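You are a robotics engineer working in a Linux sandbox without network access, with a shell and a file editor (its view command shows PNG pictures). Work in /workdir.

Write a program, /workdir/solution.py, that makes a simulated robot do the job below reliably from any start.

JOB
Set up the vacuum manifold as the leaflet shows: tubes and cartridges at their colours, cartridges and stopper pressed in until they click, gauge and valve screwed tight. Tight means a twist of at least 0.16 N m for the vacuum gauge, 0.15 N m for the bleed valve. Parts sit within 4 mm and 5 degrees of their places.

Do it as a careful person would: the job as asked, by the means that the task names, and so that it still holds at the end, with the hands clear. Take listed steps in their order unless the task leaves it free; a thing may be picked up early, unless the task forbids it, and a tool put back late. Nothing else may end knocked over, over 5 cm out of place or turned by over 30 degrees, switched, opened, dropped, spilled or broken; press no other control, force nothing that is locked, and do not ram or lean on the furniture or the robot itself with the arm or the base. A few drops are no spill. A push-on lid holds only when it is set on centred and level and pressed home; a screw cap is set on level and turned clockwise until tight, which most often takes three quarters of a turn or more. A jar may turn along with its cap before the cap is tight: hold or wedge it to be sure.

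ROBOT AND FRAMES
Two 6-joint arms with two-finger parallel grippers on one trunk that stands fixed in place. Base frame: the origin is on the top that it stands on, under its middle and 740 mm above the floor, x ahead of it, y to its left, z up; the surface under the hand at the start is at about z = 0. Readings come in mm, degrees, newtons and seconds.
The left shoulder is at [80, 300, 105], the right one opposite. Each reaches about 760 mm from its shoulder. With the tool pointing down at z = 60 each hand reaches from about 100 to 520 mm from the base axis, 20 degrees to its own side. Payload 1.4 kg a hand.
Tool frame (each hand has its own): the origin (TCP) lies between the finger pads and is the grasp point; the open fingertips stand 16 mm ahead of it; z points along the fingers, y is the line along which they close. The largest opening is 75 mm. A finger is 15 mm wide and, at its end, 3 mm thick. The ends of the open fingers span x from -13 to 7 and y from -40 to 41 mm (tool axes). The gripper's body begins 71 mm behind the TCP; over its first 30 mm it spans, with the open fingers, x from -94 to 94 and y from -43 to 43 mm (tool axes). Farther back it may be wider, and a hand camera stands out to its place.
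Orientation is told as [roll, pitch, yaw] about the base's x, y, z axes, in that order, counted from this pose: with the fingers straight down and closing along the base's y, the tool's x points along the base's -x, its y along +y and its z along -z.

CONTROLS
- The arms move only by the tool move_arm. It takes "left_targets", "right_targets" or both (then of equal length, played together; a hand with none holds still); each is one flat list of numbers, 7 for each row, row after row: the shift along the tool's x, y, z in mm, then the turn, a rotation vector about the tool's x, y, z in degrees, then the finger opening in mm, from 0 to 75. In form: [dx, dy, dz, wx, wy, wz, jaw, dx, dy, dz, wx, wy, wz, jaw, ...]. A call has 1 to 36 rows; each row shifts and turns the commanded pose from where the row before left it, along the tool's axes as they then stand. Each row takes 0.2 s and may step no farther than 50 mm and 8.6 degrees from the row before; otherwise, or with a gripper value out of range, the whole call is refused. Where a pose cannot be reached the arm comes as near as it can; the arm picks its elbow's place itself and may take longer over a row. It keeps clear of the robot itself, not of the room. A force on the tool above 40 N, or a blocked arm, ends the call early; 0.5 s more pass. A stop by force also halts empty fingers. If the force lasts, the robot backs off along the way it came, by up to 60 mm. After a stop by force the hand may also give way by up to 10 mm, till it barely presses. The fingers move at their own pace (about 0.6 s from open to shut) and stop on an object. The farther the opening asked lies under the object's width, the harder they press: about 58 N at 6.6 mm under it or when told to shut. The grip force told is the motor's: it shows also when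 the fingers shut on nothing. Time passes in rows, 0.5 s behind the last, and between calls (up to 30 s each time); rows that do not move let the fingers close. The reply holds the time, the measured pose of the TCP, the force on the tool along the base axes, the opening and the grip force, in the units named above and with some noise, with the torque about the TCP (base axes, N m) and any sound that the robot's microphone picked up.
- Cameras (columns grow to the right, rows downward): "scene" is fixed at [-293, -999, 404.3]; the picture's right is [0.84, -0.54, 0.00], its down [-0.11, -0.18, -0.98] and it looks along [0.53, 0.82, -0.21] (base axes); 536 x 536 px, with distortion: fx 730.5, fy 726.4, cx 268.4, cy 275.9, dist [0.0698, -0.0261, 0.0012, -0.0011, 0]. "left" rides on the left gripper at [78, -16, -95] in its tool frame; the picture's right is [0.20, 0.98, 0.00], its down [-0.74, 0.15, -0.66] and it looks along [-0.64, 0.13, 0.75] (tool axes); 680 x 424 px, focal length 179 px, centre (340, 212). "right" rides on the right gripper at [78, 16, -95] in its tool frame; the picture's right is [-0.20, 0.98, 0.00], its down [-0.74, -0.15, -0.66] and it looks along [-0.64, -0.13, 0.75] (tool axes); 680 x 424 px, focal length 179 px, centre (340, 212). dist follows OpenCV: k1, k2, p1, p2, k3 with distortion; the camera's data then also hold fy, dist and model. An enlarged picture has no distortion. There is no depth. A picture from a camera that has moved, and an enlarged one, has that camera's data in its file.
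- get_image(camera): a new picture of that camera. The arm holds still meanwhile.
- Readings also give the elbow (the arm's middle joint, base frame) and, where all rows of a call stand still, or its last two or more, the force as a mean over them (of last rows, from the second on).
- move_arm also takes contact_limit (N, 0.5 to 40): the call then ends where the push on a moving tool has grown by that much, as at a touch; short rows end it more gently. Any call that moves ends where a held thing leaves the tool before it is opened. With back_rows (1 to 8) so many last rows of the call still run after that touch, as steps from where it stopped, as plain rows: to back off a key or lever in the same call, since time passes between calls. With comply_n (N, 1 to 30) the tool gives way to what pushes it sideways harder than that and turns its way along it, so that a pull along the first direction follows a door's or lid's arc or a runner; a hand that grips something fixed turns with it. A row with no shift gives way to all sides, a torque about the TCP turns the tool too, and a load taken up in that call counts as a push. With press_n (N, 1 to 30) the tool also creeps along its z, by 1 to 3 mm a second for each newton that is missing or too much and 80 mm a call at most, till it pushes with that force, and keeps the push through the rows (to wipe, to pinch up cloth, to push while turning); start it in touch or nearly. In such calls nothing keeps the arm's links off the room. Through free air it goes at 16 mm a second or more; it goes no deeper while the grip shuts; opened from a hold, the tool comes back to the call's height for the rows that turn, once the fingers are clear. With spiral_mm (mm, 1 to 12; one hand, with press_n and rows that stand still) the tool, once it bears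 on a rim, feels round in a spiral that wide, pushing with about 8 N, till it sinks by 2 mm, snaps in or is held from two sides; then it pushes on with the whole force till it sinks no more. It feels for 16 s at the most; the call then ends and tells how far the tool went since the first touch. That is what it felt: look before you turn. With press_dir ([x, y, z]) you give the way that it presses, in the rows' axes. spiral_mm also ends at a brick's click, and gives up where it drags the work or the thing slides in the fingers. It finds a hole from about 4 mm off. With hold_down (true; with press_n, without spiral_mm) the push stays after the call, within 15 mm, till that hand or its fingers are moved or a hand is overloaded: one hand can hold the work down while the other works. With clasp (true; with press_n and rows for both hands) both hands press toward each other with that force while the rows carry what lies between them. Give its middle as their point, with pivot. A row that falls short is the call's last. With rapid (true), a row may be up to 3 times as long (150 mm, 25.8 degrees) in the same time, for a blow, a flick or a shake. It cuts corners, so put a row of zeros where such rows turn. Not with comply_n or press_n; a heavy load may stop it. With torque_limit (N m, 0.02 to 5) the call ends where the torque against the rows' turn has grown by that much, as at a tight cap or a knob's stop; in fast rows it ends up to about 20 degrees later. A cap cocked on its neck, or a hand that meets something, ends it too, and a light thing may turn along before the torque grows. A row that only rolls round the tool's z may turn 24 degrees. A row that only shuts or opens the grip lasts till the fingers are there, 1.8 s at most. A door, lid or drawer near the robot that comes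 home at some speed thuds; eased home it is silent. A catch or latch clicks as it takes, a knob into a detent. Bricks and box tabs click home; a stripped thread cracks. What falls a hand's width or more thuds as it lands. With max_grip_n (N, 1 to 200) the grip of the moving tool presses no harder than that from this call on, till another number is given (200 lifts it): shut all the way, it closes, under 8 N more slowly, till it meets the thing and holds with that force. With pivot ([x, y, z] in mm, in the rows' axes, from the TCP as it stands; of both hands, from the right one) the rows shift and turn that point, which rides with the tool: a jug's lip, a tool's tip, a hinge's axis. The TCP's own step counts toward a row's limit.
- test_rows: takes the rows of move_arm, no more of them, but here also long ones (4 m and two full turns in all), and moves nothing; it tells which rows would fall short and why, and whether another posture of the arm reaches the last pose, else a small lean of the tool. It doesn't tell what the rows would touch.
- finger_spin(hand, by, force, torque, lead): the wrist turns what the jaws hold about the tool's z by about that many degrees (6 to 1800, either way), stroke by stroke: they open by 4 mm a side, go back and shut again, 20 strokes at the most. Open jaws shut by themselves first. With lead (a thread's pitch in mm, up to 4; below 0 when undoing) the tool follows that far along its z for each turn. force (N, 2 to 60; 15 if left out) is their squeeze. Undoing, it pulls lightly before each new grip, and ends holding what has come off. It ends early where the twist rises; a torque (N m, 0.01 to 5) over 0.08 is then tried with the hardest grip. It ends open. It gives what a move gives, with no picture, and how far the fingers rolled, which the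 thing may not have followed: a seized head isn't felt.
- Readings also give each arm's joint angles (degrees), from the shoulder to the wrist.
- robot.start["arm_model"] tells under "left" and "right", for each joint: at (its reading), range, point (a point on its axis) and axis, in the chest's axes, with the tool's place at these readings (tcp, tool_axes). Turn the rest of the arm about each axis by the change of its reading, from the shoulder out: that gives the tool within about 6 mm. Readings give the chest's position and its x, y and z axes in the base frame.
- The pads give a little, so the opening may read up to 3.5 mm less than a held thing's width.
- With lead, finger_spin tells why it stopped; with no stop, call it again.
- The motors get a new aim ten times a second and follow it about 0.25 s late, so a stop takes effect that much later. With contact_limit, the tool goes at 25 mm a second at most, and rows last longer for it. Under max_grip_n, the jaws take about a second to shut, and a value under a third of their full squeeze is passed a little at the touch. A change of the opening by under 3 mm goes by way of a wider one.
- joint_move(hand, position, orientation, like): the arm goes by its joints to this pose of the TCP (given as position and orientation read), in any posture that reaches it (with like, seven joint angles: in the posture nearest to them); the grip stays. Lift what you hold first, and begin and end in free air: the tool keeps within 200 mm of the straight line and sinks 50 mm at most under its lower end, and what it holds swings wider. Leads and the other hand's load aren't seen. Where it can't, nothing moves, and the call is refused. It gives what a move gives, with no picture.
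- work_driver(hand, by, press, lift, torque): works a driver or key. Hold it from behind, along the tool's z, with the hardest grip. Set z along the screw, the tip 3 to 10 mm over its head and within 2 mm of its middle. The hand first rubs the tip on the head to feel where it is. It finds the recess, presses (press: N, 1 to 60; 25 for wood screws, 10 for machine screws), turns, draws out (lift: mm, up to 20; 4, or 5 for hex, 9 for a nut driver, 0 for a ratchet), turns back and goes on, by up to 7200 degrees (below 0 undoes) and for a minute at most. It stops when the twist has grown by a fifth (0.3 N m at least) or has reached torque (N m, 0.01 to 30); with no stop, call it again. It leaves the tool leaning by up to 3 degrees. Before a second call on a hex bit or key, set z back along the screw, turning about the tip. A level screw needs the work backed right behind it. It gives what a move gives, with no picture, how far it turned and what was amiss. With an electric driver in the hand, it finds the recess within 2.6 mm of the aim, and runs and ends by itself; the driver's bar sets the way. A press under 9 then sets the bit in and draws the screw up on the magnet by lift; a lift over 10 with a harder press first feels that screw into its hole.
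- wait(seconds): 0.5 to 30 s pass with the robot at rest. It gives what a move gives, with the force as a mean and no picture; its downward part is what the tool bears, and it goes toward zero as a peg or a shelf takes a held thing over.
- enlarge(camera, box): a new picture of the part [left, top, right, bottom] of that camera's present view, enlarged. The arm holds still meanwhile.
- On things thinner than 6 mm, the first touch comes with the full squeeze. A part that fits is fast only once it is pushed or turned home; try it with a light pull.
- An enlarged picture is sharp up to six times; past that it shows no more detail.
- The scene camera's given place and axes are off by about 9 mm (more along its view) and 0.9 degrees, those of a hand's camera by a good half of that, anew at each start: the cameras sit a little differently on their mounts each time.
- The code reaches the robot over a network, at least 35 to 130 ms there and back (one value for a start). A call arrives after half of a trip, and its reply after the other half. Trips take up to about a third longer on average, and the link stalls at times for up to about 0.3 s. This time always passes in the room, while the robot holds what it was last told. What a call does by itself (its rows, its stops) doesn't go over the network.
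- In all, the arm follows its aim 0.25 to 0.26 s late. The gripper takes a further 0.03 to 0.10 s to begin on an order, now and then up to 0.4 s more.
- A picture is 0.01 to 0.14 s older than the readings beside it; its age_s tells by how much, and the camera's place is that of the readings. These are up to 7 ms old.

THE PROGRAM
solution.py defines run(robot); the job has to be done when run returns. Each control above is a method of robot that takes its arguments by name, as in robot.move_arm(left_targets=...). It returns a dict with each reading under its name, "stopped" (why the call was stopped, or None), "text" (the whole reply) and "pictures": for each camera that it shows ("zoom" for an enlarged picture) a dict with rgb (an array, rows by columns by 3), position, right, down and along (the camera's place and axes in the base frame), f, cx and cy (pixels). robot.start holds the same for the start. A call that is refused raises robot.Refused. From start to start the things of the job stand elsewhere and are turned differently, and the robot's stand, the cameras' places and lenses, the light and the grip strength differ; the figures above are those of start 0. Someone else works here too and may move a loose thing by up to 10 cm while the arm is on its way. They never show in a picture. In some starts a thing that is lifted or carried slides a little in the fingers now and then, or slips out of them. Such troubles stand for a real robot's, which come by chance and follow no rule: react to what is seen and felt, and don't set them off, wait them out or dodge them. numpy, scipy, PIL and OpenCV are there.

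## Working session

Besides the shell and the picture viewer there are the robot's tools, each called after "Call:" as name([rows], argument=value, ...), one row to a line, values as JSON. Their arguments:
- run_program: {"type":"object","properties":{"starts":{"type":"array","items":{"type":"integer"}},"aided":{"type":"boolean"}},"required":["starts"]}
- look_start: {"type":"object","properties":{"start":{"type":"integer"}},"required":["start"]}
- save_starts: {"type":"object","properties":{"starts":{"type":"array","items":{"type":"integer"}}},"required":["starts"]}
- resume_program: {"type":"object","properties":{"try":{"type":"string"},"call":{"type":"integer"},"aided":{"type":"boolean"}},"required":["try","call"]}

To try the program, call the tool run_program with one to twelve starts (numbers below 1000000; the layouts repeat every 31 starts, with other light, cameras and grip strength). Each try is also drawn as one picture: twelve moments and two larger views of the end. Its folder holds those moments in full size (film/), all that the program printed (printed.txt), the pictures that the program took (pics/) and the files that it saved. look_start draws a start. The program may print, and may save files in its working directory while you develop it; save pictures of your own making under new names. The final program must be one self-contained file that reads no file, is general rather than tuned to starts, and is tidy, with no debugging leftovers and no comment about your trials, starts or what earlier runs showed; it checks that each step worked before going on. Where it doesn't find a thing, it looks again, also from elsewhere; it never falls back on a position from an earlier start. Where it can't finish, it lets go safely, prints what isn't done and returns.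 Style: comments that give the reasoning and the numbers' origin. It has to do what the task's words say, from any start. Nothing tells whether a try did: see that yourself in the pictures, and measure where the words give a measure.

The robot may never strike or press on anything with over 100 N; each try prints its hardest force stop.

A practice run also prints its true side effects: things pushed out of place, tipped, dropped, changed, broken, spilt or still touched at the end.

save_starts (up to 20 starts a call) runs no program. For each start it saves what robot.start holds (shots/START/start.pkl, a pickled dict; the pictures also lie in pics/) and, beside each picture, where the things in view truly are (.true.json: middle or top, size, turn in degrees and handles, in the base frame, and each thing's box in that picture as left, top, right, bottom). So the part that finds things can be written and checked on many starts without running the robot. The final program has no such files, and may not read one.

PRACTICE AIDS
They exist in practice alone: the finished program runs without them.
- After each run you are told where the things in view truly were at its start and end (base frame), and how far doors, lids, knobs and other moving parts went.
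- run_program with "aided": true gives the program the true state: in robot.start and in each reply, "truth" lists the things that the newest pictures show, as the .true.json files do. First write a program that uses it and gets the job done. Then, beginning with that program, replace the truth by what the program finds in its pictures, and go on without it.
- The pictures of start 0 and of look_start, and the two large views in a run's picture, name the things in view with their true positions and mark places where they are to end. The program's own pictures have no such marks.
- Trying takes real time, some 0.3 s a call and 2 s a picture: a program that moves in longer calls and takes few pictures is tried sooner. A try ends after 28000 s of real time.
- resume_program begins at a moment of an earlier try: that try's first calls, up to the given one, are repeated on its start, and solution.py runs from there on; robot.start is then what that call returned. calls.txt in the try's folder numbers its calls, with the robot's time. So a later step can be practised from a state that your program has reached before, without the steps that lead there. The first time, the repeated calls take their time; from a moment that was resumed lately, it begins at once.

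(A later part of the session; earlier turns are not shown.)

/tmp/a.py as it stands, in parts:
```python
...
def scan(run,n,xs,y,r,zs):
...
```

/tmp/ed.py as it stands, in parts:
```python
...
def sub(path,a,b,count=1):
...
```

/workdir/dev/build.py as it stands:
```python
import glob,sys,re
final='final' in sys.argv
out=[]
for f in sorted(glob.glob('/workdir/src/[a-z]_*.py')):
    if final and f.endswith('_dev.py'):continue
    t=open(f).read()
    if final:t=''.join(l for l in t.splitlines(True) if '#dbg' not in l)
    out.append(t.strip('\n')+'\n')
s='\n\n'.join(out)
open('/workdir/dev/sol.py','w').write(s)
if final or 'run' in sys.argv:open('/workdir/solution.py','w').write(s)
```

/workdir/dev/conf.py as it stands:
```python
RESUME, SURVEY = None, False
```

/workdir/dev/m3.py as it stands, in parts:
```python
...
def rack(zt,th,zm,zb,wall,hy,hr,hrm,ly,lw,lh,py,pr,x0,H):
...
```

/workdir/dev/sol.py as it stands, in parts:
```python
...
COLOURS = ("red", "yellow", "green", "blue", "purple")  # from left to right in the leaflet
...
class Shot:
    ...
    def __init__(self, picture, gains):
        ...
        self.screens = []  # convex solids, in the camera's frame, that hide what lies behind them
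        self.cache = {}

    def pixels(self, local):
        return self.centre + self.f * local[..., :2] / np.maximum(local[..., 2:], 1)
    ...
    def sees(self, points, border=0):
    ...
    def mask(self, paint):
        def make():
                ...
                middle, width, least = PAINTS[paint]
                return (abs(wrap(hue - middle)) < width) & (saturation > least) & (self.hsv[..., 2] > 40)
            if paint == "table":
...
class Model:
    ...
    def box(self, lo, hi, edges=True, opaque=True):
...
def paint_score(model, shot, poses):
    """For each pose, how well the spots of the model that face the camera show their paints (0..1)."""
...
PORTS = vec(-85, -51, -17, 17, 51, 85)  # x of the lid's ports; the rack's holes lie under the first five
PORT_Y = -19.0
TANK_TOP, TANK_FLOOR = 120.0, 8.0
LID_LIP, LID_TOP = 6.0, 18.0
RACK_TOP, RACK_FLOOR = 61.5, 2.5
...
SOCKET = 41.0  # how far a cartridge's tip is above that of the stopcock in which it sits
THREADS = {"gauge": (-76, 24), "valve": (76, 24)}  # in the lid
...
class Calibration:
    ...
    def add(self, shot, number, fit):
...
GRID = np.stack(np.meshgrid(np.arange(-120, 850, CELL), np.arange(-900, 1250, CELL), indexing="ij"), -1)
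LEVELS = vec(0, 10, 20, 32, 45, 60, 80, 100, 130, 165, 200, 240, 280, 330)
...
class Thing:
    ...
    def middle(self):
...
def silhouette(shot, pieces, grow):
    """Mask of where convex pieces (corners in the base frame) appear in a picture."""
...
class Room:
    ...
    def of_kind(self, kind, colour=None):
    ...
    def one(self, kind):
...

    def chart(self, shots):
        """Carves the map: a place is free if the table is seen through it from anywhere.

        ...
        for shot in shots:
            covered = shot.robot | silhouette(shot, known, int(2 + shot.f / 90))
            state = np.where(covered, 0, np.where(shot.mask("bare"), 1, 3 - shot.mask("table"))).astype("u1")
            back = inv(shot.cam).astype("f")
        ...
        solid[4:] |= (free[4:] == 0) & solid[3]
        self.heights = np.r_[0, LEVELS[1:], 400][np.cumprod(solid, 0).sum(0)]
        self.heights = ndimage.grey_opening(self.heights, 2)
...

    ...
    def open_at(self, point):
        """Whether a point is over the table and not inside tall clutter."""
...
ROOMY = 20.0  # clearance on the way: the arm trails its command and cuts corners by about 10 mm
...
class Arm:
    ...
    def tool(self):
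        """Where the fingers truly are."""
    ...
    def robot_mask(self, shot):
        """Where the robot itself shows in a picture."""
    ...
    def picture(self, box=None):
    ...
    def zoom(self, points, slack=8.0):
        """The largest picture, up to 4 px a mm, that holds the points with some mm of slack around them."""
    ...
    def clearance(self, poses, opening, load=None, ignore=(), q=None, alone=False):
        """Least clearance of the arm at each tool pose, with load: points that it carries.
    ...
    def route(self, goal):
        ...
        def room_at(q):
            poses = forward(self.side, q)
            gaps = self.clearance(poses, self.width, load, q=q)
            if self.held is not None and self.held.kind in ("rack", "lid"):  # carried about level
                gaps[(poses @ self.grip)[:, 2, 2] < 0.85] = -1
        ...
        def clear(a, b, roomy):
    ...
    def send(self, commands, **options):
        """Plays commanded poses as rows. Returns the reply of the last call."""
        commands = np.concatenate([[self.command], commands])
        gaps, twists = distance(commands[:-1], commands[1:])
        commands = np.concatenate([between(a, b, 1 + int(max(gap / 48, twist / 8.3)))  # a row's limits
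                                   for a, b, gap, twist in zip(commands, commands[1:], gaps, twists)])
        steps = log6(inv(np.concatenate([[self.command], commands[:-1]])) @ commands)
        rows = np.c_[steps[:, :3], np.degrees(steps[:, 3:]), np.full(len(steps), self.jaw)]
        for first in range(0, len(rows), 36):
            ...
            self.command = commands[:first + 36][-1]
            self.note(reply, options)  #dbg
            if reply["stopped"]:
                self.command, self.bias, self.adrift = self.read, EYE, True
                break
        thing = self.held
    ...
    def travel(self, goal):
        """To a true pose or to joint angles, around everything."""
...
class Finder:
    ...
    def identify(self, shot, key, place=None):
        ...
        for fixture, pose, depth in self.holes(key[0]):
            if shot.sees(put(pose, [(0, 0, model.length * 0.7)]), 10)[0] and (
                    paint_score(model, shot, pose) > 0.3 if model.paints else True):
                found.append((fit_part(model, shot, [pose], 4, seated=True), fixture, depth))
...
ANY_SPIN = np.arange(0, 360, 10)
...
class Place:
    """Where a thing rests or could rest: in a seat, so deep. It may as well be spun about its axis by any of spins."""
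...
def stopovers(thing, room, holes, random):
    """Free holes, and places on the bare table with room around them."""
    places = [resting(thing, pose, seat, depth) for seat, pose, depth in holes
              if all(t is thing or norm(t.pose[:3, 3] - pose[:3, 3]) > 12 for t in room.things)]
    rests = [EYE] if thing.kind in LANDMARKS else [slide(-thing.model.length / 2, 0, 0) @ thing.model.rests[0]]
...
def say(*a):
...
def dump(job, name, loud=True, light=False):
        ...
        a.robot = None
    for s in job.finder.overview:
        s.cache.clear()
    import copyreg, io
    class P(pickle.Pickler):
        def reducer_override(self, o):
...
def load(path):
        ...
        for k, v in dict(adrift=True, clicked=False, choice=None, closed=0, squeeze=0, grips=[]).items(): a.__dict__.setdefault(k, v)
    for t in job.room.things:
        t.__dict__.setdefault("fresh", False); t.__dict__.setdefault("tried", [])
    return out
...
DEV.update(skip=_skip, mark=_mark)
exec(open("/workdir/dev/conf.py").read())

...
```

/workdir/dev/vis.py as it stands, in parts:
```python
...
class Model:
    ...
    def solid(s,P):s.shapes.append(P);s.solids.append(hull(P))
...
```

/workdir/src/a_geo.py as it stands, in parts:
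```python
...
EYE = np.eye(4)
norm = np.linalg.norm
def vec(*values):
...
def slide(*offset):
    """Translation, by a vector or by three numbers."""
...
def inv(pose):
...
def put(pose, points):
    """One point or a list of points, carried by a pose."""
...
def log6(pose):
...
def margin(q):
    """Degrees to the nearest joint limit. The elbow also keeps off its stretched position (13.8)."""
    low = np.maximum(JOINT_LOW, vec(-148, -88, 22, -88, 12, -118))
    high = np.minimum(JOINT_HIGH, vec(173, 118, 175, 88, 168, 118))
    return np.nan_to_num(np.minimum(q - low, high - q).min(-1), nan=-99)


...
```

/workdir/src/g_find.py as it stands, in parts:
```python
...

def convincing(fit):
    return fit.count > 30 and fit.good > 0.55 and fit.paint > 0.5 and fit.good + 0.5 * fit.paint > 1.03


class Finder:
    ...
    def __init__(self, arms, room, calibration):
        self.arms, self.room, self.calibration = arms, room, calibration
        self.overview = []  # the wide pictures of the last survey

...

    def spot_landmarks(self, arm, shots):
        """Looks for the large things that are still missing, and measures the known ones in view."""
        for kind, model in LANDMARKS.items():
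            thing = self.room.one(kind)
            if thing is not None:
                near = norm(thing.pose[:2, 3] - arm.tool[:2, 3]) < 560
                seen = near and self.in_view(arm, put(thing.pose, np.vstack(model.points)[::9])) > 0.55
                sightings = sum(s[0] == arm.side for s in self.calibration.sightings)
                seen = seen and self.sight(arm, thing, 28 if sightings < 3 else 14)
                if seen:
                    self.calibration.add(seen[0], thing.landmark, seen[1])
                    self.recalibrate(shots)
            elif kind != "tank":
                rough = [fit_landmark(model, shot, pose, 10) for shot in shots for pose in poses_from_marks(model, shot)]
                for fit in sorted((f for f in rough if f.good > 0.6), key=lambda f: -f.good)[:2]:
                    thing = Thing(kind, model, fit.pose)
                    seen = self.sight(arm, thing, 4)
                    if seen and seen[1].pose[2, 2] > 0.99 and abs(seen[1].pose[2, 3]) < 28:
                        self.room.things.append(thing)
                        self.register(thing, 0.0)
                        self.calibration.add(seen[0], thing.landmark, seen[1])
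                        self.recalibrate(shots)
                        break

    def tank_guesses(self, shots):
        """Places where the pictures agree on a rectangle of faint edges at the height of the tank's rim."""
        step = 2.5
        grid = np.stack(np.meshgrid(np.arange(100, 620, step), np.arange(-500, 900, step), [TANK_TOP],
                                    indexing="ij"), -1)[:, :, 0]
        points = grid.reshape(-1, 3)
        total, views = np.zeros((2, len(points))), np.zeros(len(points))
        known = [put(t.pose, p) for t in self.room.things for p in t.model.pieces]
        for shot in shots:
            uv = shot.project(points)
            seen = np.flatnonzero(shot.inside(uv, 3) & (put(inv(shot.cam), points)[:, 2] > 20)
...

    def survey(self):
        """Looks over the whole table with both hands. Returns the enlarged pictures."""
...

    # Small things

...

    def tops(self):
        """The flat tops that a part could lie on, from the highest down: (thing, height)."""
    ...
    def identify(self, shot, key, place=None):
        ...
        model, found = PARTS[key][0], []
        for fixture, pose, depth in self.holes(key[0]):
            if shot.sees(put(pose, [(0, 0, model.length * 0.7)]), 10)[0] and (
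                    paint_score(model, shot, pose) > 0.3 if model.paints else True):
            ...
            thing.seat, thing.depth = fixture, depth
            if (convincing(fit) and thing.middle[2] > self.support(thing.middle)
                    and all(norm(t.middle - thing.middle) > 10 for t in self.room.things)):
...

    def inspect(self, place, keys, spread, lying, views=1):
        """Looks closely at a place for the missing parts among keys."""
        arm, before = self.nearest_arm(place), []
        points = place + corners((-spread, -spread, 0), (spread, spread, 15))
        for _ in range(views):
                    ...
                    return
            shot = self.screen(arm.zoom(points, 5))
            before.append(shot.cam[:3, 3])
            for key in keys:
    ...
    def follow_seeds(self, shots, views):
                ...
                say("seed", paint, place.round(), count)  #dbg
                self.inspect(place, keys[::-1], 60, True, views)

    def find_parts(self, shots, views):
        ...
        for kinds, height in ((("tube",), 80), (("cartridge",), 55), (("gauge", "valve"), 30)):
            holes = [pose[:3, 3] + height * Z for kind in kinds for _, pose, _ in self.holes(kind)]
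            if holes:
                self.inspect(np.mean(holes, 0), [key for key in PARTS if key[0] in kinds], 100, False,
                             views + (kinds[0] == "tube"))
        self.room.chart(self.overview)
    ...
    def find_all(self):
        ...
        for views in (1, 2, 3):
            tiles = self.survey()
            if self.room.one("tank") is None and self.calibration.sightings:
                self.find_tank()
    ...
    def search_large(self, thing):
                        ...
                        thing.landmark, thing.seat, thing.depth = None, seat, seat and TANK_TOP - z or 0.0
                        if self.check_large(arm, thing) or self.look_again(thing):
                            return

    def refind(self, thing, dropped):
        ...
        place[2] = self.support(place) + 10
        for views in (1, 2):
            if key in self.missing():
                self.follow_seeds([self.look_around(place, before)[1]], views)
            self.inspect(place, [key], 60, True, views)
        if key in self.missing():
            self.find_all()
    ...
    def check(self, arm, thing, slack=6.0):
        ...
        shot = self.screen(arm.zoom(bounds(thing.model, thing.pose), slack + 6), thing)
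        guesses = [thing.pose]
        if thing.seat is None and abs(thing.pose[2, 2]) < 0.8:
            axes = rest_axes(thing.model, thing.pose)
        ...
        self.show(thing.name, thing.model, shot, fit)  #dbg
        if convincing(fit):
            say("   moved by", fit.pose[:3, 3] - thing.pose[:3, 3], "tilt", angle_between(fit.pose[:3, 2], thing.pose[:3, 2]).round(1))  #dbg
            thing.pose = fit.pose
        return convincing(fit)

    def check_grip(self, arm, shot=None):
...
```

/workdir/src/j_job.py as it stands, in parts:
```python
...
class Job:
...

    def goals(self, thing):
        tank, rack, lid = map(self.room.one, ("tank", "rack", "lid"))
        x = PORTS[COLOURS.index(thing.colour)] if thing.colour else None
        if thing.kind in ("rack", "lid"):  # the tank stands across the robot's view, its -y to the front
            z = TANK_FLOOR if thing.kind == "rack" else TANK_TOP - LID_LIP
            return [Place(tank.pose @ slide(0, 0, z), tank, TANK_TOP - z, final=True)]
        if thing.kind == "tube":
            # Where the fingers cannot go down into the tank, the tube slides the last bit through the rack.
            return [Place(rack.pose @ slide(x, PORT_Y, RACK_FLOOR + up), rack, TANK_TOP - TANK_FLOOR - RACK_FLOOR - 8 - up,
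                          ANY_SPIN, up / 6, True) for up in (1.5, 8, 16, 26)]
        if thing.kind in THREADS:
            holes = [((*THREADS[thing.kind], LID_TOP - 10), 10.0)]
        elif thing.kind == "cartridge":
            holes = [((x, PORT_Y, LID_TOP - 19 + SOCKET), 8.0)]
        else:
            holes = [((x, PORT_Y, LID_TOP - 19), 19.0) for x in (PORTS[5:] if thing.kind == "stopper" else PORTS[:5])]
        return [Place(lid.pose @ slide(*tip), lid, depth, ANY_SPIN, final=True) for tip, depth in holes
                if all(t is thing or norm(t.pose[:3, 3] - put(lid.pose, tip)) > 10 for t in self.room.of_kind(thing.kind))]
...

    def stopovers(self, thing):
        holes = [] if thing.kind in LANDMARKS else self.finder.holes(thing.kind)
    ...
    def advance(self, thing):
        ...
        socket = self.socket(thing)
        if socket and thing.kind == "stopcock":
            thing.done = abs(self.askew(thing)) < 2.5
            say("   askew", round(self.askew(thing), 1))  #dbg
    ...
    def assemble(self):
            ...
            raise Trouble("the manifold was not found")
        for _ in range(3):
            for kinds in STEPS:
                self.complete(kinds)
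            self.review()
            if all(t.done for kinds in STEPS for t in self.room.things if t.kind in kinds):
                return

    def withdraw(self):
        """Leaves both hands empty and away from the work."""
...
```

View /tmp/w/m1.png

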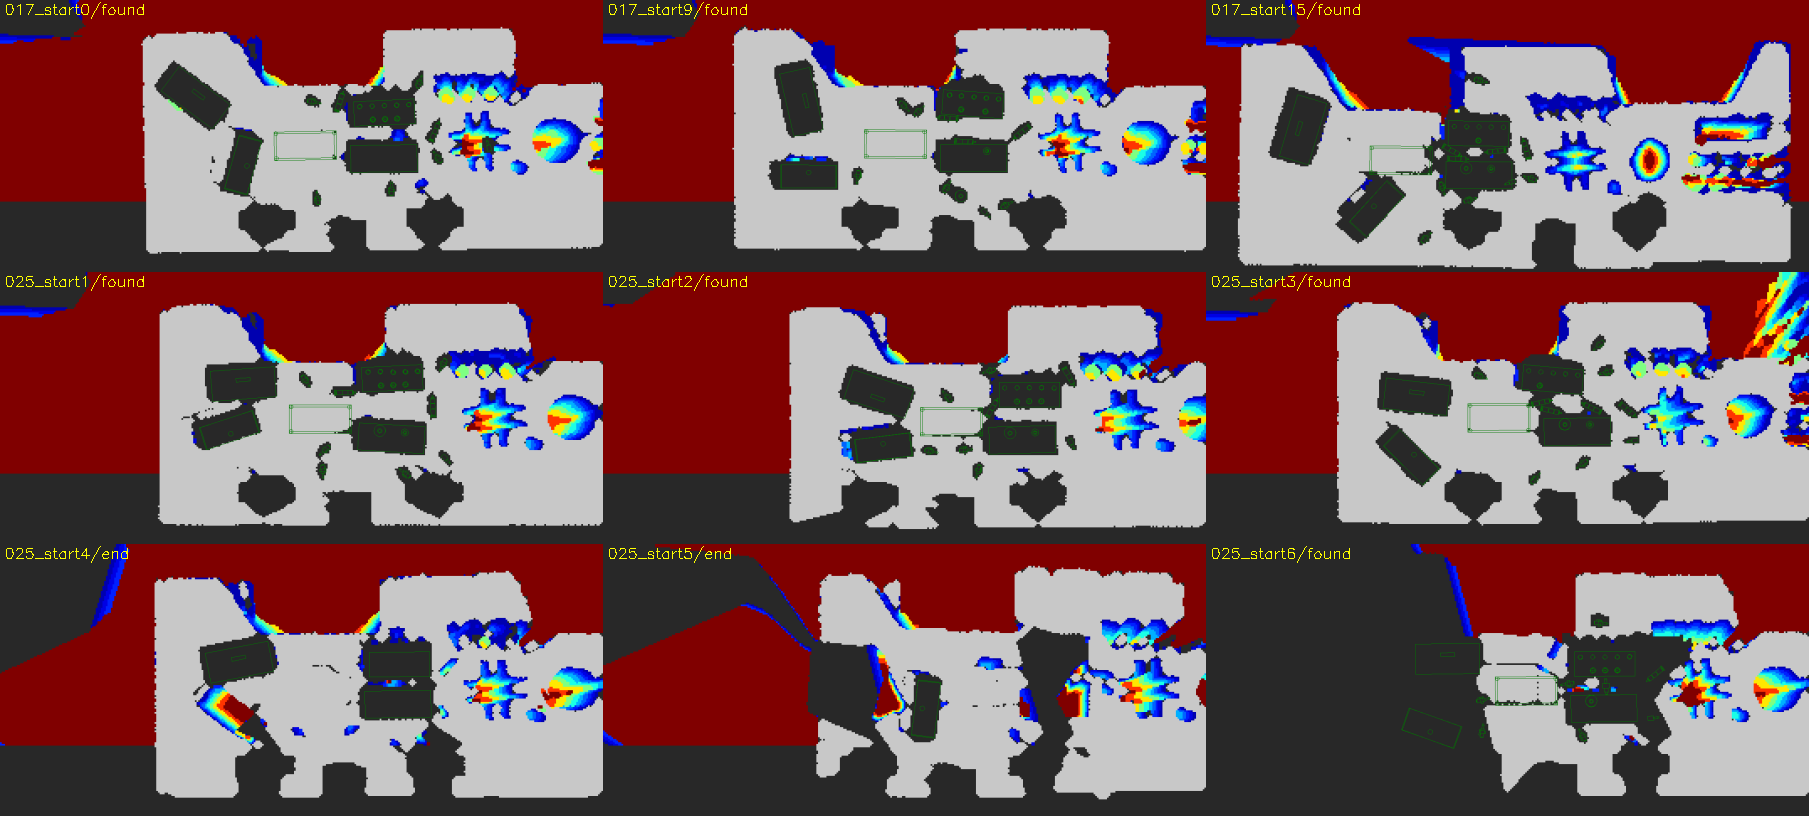

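```bash
cd /workdir && cat dev/ed.py && cat > /tmp/w/e1.py <<'EOF'
import sys; sys.path.insert(0,'/workdir/dev')
from ed import sub
sub('a_geo','''    """Degrees to the nearest joint limit. The elbow also keeps off its stretched position (13.8)."""
''','''    """Degrees to the nearest joint limit.

    The elbow also keeps off its stretched position (13.8), and the wrist off the first joint's axis.
    """
''')
sub('a_geo','''    return np.nan_to_num(np.minimum(q - low, high - q).min(-1), nan=-99)''','''    a, b, c = np.radians(np.moveaxis(np.cumsum(q[..., 1:4], -1), -1, 0))
    out = 20 + UPPER_ARM * np.sin(a) + FOREARM * np.sin(b) - FOREARM_RISE * np.cos(b) + WRIST * np.sin(c)
    return np.nan_to_num(np.minimum(np.minimum(q - low, high - q).min(-1), (out - 55) / 3), nan=-99)''')
sub('f_arm','''        steps = log6(inv(np.concatenate([[self.command], commands[:-1]])) @ commands)
''','''        steps = log6(inv(np.concatenate([[self.command], commands[:-1]])) @ commands)
''')
sub('f_arm','''        commands = np.concatenate([[self.command], commands])
        gaps, twists''','''        q = inverse(self.side, np.array(commands))
        inside = np.clip(q, JOINT_LOW, JOINT_HIGH)  # the joints' errors can take a command past a limit
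        commands = np.where((abs(inside - q) > 0).any(1)[:, None, None], forward(self.side, inside), commands)
        commands = np.concatenate([[self.command], commands])
        gaps, twists''')
sub('f_arm','''            self.note(reply, options)  #dbg
            if reply["stopped"]:''','''            self.note(reply, options)  #dbg
            if "out of reach" in reply["text"]:
                reply = {**reply, "stopped": reply["stopped"] or "out of reach"}
            if reply["stopped"]:''')
sub('f_arm','''            gaps = self.clearance(poses, self.width, load, q=q)
''','''            gaps = np.minimum(self.clearance(poses, self.width, load, q=q), ROOMY + 3 * margin(q))
''')
sub('b_vision','''        self.cache = {}

    def pixels''','''        self.robot = self.known = False  # masks of the robot, and of the things that were known to be there
        self.pale = 1.0  # the share of their saturation that paints keep; less behind clear plastic
        self.cache = {}

    def pixels''')
sub('b_vision','(saturation > least) & (self.hsv','(saturation > least * self.pale) & (self.hsv')
sub('e_room','''            covered = shot.robot | silhouette(shot, known, int(2 + shot.f / 90))
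            state = np.where(covered, 0, np.where(shot.mask("bare"), 1, 3 - shot.mask("table"))).astype("u1")''',
'''            shot.known = shot.known | silhouette(shot, known, int(2 + shot.f / 90))  # they may be gone by now
            state = np.where(shot.robot | shot.known, 0,
                             np.where(shot.mask("bare"), 1, 3 - shot.mask("table"))).astype("u1")''')
sub('e_room','''        self.heights = np.r_[0, LEVELS[1:], 400]''','''        # What is seen from one side only seems to reach up to the camera; near the arms that would pen them in.
        solid[8:] &= (taken[8:] > 3) | (GRID[..., 0] > 480)
        self.heights = np.r_[0, LEVELS[1:], 400]''')
sub('g_find','''def convincing(fit):
    return fit.count > 30 and fit.good > 0.55 and fit.paint > 0.5 and fit.good + 0.5 * fit.paint > 1.03
''','''def convincing(fit, seated=False):
    """A fit in a hole had little freedom to meet edges by chance, so less is asked of it."""
    good = fit.good + 0.12 * seated
    return fit.count > 30 and good > 0.55 and fit.paint > 0.5 and good + 0.5 * fit.paint > 1.03
''')
s=open('src/g_find.py').read()
a=s.index('    def spot_landmarks'); b=s.index('    def tank_guesses')
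s=s[:a]+'''    def spot_landmarks(self, arm, shots):
        """Measures the known large things in view, and seeks by their marks those that are missing or moved."""
        for kind, model in LANDMARKS.items():
            thing, seen = self.room.one(kind), None
            if thing is not None:
                if (norm(thing.pose[:2, 3] - arm.tool[:2, 3]) > 560
                        or self.in_view(arm, put(thing.pose, np.vstack(model.points)[::9])) < 0.55):
                    continue
                sightings = sum(s[0] == arm.side for s in self.calibration.sightings)
                seen = self.sight(arm, thing, 28 if sightings < 3 else 14)
            if not seen and kind != "tank" and (thing is None or thing.seat is None):
                thing = thing or Thing(kind, model, EYE)
                seen = self.sight_by_marks(arm, thing, shots)
                if seen:
                    self.room.things += [thing] * (thing not in self.room.things)
                    self.register(thing, 0.0)
            if seen and thing.landmark is not None:
                self.calibration.add(seen[0], thing.landmark, seen[1])
                self.recalibrate(shots)

    def sight_by_marks(self, arm, thing, shots):
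        """Takes a large thing to where its marks show on the table, if a closer picture bears that out."""
        before = thing.pose
        rough = [fit_landmark(thing.model, shot, pose, 10) for shot in shots for pose in poses_from_marks(thing.model, shot)]
        for fit in sorted((f for f in rough if f.good > 0.6), key=lambda f: -f.good)[:2]:
            self.relocate(thing, levelled(fit.pose, fit.pose[2, 3]))
            seen = self.sight(arm, thing, 12)
            if seen and seen[1].pose[2, 2] > 0.99 and abs(seen[1].pose[2, 3]) < 28:
                self.relocate(thing, levelled(seen[1].pose, 0))
                return seen
        self.relocate(thing, before)
        return None

'''+s[b:]
a=s.index('    def survey'); b=s.index('    # Small things')
s=s[:a]+'''    def scan(self, arm):
        """Takes a wide picture for the map, and enlarged ones of where it shows the table. Returns these."""
        wide = arm.picture()
        wide.robot = arm.robot_mask(wide)
        bare = wide.mask("table") & ~wide.robot
        shots = [arm.picture(box) for box in TILES if bare[box[1]:box[3], box[0]:box[2]].mean() > 0.06]
        for shot in shots:
            shot.robot = arm.robot_mask(shot)
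        self.spot_landmarks(arm, [wide] + shots)
        self.overview = self.overview[:13] + (self.overview[13:] + [wide])[-10:]
        for shot in [wide] + shots:
            shot.cache.clear()
        return shots

    def survey(self):
        """Looks over the table from the lookouts. Returns the enlarged pictures."""
        tiles = []
        for number in range(max(map(len, LOOKOUTS.values()))):
            for arm in self.arms:
                for q in np.array(LOOKOUTS[arm.side][number:number + 1], float):
                    if arm.clearance(forward(arm.side, q[None]), 0)[0] > ROOMY:
                        with contextlib.suppress(Trouble):
                            arm.jaw = 0.0
                            arm.travel(q)
                            tiles += self.scan(arm)
            if number >= 1 and self.calibration.sightings:
                self.recalibrate(self.overview + tiles)
                self.room.chart(self.overview)
        return tiles

    def sweep(self):
        """Looks down on one part of the table after the other, from new sides. Returns the enlarged pictures."""
        tiles = []
        for y, x in itertools.product((600, 350, 100, -150, -400), (200, 450)):
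            arm, points = self.nearest_arm(vec(x, y, 0)), (x, y, 0) + corners((-110, -110, 0), (110, 110, 1))
            if self.room.open_at(vec(x, y, 0)) or abs(y) < 500:
                with contextlib.suppress(Trouble):
                    arm.jaw = 0.0
                    self.look_at(arm, points, 300, [s.cam[:3, 3] for s in self.overview[13:]][-2:])
                    tiles += self.scan(arm)
        return tiles

'''+s[b:]
open('src/g_find.py','w').write(s)
sub('g_find','''            for _ in range(3):
                self.look_at(arm, put(guess, np.vstack(model.points)[::16]), 300, [s.cam[:3, 3] for s in shots])
                shots.append(self.screen(arm.zoom(bounds(model, guess), 10)))
                self.spot_landmarks(arm, shots[:0])
            self.recalibrate(shots)''','''            for _ in range(3):
                with contextlib.suppress(Trouble):
                    self.look_at(arm, put(guess, np.vstack(model.points)[::16]), 300, [s.cam[:3, 3] for s in shots])
                    shots.append(self.screen(arm.zoom(bounds(model, guess), 10)))
                    self.spot_landmarks(arm, [])
            if len(shots) < 2:
                continue
            self.recalibrate(shots)''')
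sub('g_find','''            tiles = self.survey()
''','''            tiles = self.sweep() if self.overview else self.survey()
''')
sub('g_find','''        self.overview = []  # the wide pictures of the last survey''','''        self.overview = []  # the wide pictures that the map is made from''')
sub('g_find','''    def tops(self):''','''    def sockets(self, kind, colour):
        """Where a part belongs: (fixture, pose, depth) of each hole that no other part has taken."""
        fixture = self.room.one("rack" if kind == "tube" else "lid")
        if fixture is None:
            return []
        x = PORTS[COLOURS.index(colour)] if colour else None
        if kind == "tube":
            holes = [((x, PORT_Y, RACK_FLOOR), TANK_TOP - TANK_FLOOR - RACK_FLOOR - 8)]
        elif kind in THREADS:
            holes = [((*THREADS[kind], LID_TOP - 10), 10.0)]
        elif kind == "cartridge":
            holes = [((x, PORT_Y, LID_TOP - 19 + SOCKET), 8.0)]
        else:
            holes = [((x, PORT_Y, LID_TOP - 19), 19.0) for x in (PORTS[5:] if kind == "stopper" else PORTS[:5])]
        return [(fixture, fixture.pose @ slide(*tip), depth) for tip, depth in holes]

    def tops(self):''')
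sub('g_find','''        """Where a part belongs: (fixture, pose, depth) of each hole that no other part has taken."""''','''        """Where a part belongs: (fixture, pose, depth)."""''')
sub('g_find','''        for fixture, pose, depth in self.holes(key[0]):
            if shot''','''        for fixture, pose, depth in self.holes(key[0]) + [s for s in self.sockets(*key) if s[0].done]:
            if shot''')
sub('g_find','''            if (convincing(fit) and thing.middle[2]''','''            if (convincing(fit, fixture is not None and key[1] is not None) and thing.middle[2]''')
sub('g_find','''    def inspect(self, place, keys, spread, lying, views=1):
        """Looks closely at a place for the missing parts among keys."""
        arm, before = self.nearest_arm(place), []
''','''    def inspect(self, place, keys, spread, fixture=None, views=1):
        """Looks closely at a place for the missing parts among keys: in a fixture's holes, or else lying there."""
        arm, before, lying = self.nearest_arm(place), [], fixture is None
''')
sub('g_find','''            shot = self.screen(arm.zoom(points, 5))
            before''','''            if not lying:  # measured from the same posture, its holes are where they show
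                self.check_large(arm, fixture, 12)
            shot = self.screen(arm.zoom(points, 5))
            shot.pale = 0.55 if not lying and fixture.seat else 1.0
            before''')
sub('g_find','self.inspect(place, keys[::-1], 60, True, views)','self.inspect(place, keys[::-1], 60, None, views)')
sub('g_find','''            holes = [pose[:3, 3] + height * Z for kind in kinds for _, pose, _ in self.holes(kind)]
            if holes:
                self.inspect(np.mean(holes, 0), [key for key in PARTS if key[0] in kinds], 100, False,
                             views + (kinds[0] == "tube"))''','''            holes = [hole for kind in kinds for hole in self.holes(kind)]
            if holes:
                self.inspect(np.mean([pose[:3, 3] for _, pose, _ in holes], 0) + height * Z,
                             [key for key in PARTS if key[0] in kinds], 100, holes[0][0], views + (kinds[0] == "tube"))''')
sub('g_find','''        for views in (1, 2):
            if key in self.missing():
                self.follow_seeds([self.look_around(place, before)[1]], views)
            self.inspect(place, [key], 60, True, views)
''','''        for fixture, pose, _ in self.holes(thing.kind) + self.sockets(*key):
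            if norm(pose[:2, 3] - thing.pose[:2, 3]) < 12:  # it may have slid into the hole under it
                self.inspect(put(pose, (0, 0, thing.model.length - 20)), [key], 40, fixture, 2)
        for views in (1, 2):
            if key in self.missing():
                with contextlib.suppress(Trouble):
                    self.follow_seeds([self.look_around(place, before)[1]], views)
            self.inspect(place, [key], 60, None, views)
''')
sub('g_find','''                        if self.check_large(arm, thing) or self.look_again(thing):
                            return
''','''                        if self.check_large(arm, thing) or self.look_again(thing):
                            return self.room.chart(self.overview + [shot])
''')
sub('g_find','''        guesses = [thing.pose]
        if thing.seat is None and''','''        guesses, banded = [thing.pose], seated and thing.colour is not None
        shot.pale = 0.55 if thing.seat is not None and thing.colour else 1.0
        if thing.seat is None and''')
sub('g_find','''        if convincing(fit):
            say("   moved by"''','''        if convincing(fit, banded):
            say("   moved by"''')
sub('g_find','        return convincing(fit)\n','        return convincing(fit, banded)\n')
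s=open('src/j_job.py').read()
a=s.index('    def goals'); b=s.index('    def stopovers')
s=s[:a]+'''    def goals(self, thing):
        if thing.kind in ("rack", "lid"):  # the tank stands across the robot's view, its -y to the front
            tank, z = self.room.one("tank"), TANK_FLOOR if thing.kind == "rack" else TANK_TOP - LID_LIP
            return [Place(tank.pose @ slide(0, 0, z), tank, TANK_TOP - z, final=True)]
        # Where the fingers cannot go down into the tank, a tube slides the last bit through the rack.
        return [Place(slide(0, 0, up) @ pose, seat, depth - up, ANY_SPIN, up / 6, True)
                for seat, pose, depth in self.finder.sockets(thing.kind, thing.colour)
                for up in ((1.5, 8, 16, 26) if thing.kind == "tube" else (0,))
                if all(t is thing or norm(t.pose[:3, 3] - pose[:3, 3]) > 10 for t in self.room.of_kind(thing.kind))]

    def socket(self, thing):
        """The goal in which a part already stands, if any."""
        if thing.seat is not None and thing.seat.kind in ("rack", "lid"):
            return next((p for p in self.goals(thing) if norm(thing.pose[:3, 3] - p.pose[:3, 3]) < 8), None)
        return None

'''+s[b:]
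open('src/j_job.py','w').write(s)
sub('j_job','''        if socket and thing.kind == "stopcock":
            thing.done = abs(self.askew(thing)) < 2.5''','''        if socket and thing.kind in ("tube", "stopcock"):
            thing.done = thing.kind == "tube" or abs(self.askew(thing)) < 2.5''')
EOF
python3 /tmp/w/e1.py; sed -n 1,30p src/a_geo.py
```

```text
import re
def sub(path,a,b,count=1):
    t=open(path).read()
    assert t.count(a)>=1,(path,a[:60])
    assert count!=1 or t.count(a)==1,('multi',path,a[:60])
    open(path,'w').write(t.replace(a,b))
"""Sets up the vacuum manifold: rack, tubes, lid, gauge, valve, stopcocks, stopper, cartridges.

Everything is found with the two hand cameras, by fitting outlines of the parts to the pictures.
The large parts double as landmarks from which the errors of the arms' readings are estimated.
Lengths are mm, angles degrees, poses 4x4 matrices in the base frame.
"""
import collections
import copy
import heapq
import itertools
import math

import cv2
import numpy as np
from scipy import ndimage
from scipy.spatial import ConvexHull
from scipy.spatial.transform import Rotation

cv2.setNumThreads(1)

# ---------------------------------------------------------------------------------------------
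# Geometry. Most helpers also take stacks of poses.

X, Y, Z = np.eye(3)
EYE = np.eye(4)
norm = np.linalg.norm


def vec(*values):
    return np.array(values, float)Traceback (most recent call last):
  File "/tmp/w/e1.py", line 3, in <module>
    sub('a_geo','''    """Degrees to the nearest joint limit. The elbow also keeps off its stretched position (13.8)."""
    ~~~^^^^^^^^^^^^^^^^^^^^^^^^^^^^^^^^^^^^^^^^^^^^^^^^^^^^^^^^^^^^^^^^^^^^^^^^^^^^^^^^^^^^^^^^^^^^^^^^^^^^^^^^^^^^^^^^^
    ''','''    """Degrees to the nearest joint limit.
    ^^^^^^^^^^^^^^^^^^^^^^^^^^^^^^^^^^^^^^^^^^^^^^^^^
    ...<2 lines>...
        """
        ^^^
    ''')
    ^^^^
  File "/workdir/dev/ed.py", line 3, in sub
    t=open(path).read()
      ~~~~^^^^^^
FileNotFoundError: [Errno 2] No such file or directory: 'a_geo'
```

```bash
cd /workdir && cat > dev/ed.py <<'EOF'
def sub(path,a,b,count=1):
    if '/' not in path: path=f'/workdir/src/{path}.py'
    t=open(path).read()
    assert t.count(a)>=1,(path,a[:60])
    assert count!=1 or t.count(a)==1,('multi',path,a[:60])
    open(path,'w').write(t.replace(a,b))
def between(path,a,b,new):
    path=f'/workdir/src/{path}.py'; s=open(path).read()
    i=s.index(a); j=s.index(b,i) if b else len(s)
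    open(path,'w').write(s[:i]+new+s[j:])
EOF
cp -r src /tmp/w/src_025; python3 /tmp/w/e1.py && python3 - <<'EOF'
import sys; sys.path.insert(0,'/workdir/dev')
from ed import *
sub('a_geo','import copy\n','import contextlib\nimport copy\n')
sub('g_find','''            if shot.sees(put(pose, [(0, 0, model.length * 0.7)]), 10)[0] and (
                    paint_score(model, shot, pose) > 0.3 if model.paints else True):''','''            if self.room.vacant(pose) and shot.sees(put(pose, [(0, 0, model.length * 0.7)]), 10)[0] and (
                    paint_score(model, shot, pose) > 0.3 if model.paints else True):''')
sub('e_room','''    def chart(self, shots):''','''    def vacant(self, pose, but=None):
        """Whether no small thing has its tip in the hole at that pose."""
        return all(t is but or not hasattr(t.model, "length") or norm(t.pose[:3, 3] - pose[:3, 3]) > 12 for t in self.things)

    def chart(self, shots):''')
sub('j_job','''                for seat, pose, depth in self.finder.sockets(thing.kind, thing.colour)
                for up in ((1.5, 8, 16, 26) if thing.kind == "tube" else (0,))
                if all(t is thing or norm(t.pose[:3, 3] - pose[:3, 3]) > 10 for t in self.room.of_kind(thing.kind))]''','''                for seat, pose, depth in self.finder.sockets(thing.kind, thing.colour) if self.room.vacant(pose, thing)
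                for up in ((1.5, 8, 16, 26) if thing.kind == "tube" else (0,))]''')
sub('h_plan','''for seat, pose, depth in holes
              if all(t is thing or norm(t.pose[:3, 3] - pose[:3, 3]) > 12 for t in room.things)]''','''for seat, pose, depth in holes if room.vacant(pose, thing)]''')
sub('y_dev','''    for t in job.room.things:
        t.__dict__''','''    for s in job.finder.overview:
        s.__dict__.setdefault("known", False); s.__dict__.setdefault("pale", 1.0)
    for t in job.room.things:
        t.__dict__''')
EOF
cat dev/conf.py; cat dev/fake.py; sed -i 's/RESUME, SURVEY = None, False/RESUME, SURVEY = None, True/' dev/conf.py; python3 dev/build.py run; python3 dev/fake.py -q 025_start1 | tail
```

```text
RESUME, SURVEY = None, False
"""Kinematic dry run of the job on a found.pkl: vision stubbed."""
import sys; sys.path.insert(0,'/workdir/dev')
from off import *
import os,time,traceback
os.makedirs('/tmp/w/fake',exist_ok=True); os.chdir('/tmp/w/fake')
class Refused(Exception): pass
class Fake:
    Refused=Refused; start={}
    def __init__(s,job):
        s.job=job; s.pose={a.name:a.command for a in job.arms}; s.w={a.name:a.width for a in job.arms}; s.strokes=0; s.rows=0
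    def move_arm(s,**kw):
        name='left' if 'left_targets' in kw else 'right'; rows=np.reshape(kw[name+'_targets'],(-1,7)); stopped=None
        arm=[a for a in s.job.arms if a.name==name][0]
        assert len(rows)<=36
        if 'torque_limit' in kw:
            s.strokes+=1
            if s.strokes%11==0: rows=rows[:3]; stopped='torque'
        for r in rows:
            assert norm(r[:3])<=50 and norm(r[3:6])<=8.6,r
            s.pose[name]=s.pose[name]@exp6(np.r_[r[:3],np.radians(r[3:6])]); s.rows+=1
            if margin(inverse(arm.side,s.pose[name]))<-10: print('   UNREACHABLE',DEV['calls'],inverse(arm.side,s.pose[name])); break
        s.w[name]=rows[-1,6] if rows[-1,6]>0 else getattr(s,'width',0)
        out=dict(stopped=stopped,text='heard: snap' if arm.held is not None and arm.held.kind in('stopper','cartridge') and s.snap else '',time=0)
        for a in s.job.arms:
            p=s.pose[a.name]; q=np.nan_to_num(inverse(a.side,p))
            out.update({a.name+'_position':p[:3,3],a.name+'_orientation':Rotation.from_matrix((p@inv(TOOL_DOWN))[:3,:3]).as_euler('xyz',degrees=True),
              a.name+'_joint angles':np.insert(q,2,0),a.name+'_width':s.w[a.name],a.name+'_grasp_force':50,a.name+'_contact_force':[0,0,0],a.name+'_ft_torque':[0,0,.4]})
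        return out
    snap=True
def fake(path,quiet=False):
    job=load(path)[0]; DEV['calls']=0
    if os.path.exists('say.txt'): os.remove('say.txt')
    f=Fake(job); r=Counted(f)
    for a in job.arms: a.robot=r; a.note=lambda *a: None
    F=job.finder
    F.check=lambda *a,**k: True; F.check_grip=lambda *a,**k: True; F.check_large=lambda arm,t,*a: Fit(t.pose); F.take_aim=lambda arm,seat,pose: pose
    F.refind=lambda *a: None; F.missing=lambda: []
    pick=job.pick
    def p(arm,thing,grip,tool):
        f.width=grip.width-1
        if not quiet or DEV.get('cost',0)>7: print(f"  {DEV['calls']} {thing.name} cost {DEV.get('cost',0):.1f} {arm.name} slant {grip.slant:.0f} w {grip.width:.0f} at",thing.middle.round())
        DEV['cost']=0
        return pick(arm,thing,grip,tool)
    job.pick=p
    DEV['mark']=lambda *a: None; sol.dump=lambda *a,**k: None
    t=time.time()
    try:
        job.choose_asides(); job.assemble(); job.withdraw()
    except Trouble as e: print('STOP',e)
    print(path.split('/')[-2],'calls',DEV['calls'],'rows',f.rows,'cpu',round(time.time()-t))
    return job
if __name__=='__main__':
    for r in sys.argv[1:]:
        if r!='-q': fake('/workdir/runs/'+r+('' if r.endswith('pkl') else '/found.pkl'),'-q' in sys.argv)
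  257 stopcock cost 7.6 left slant 83 w 22 at [139. 100.   6.]
288 SKIP no grip takes the stopcock to its place [462. 161.   6.]
  288 stopcock cost 9.3 left slant 138 w 22 at [214.  96.   7.]
  355 stopcock cost 8.8 left slant 115 w 22 at [ 134. -190.    6.]
  405 stopcock cost 8.9 right slant 138 w 22 at [ 520. -327.    5.]
  503 yellow cartridge cost 9.2 left slant -42 w 16 at [421.  21.   9.]
  521 green cartridge cost 10.0 right slant -50 w 16 at [ 373. -292.    8.]
025_start1 calls 545 rows 3130 cpu 50
```

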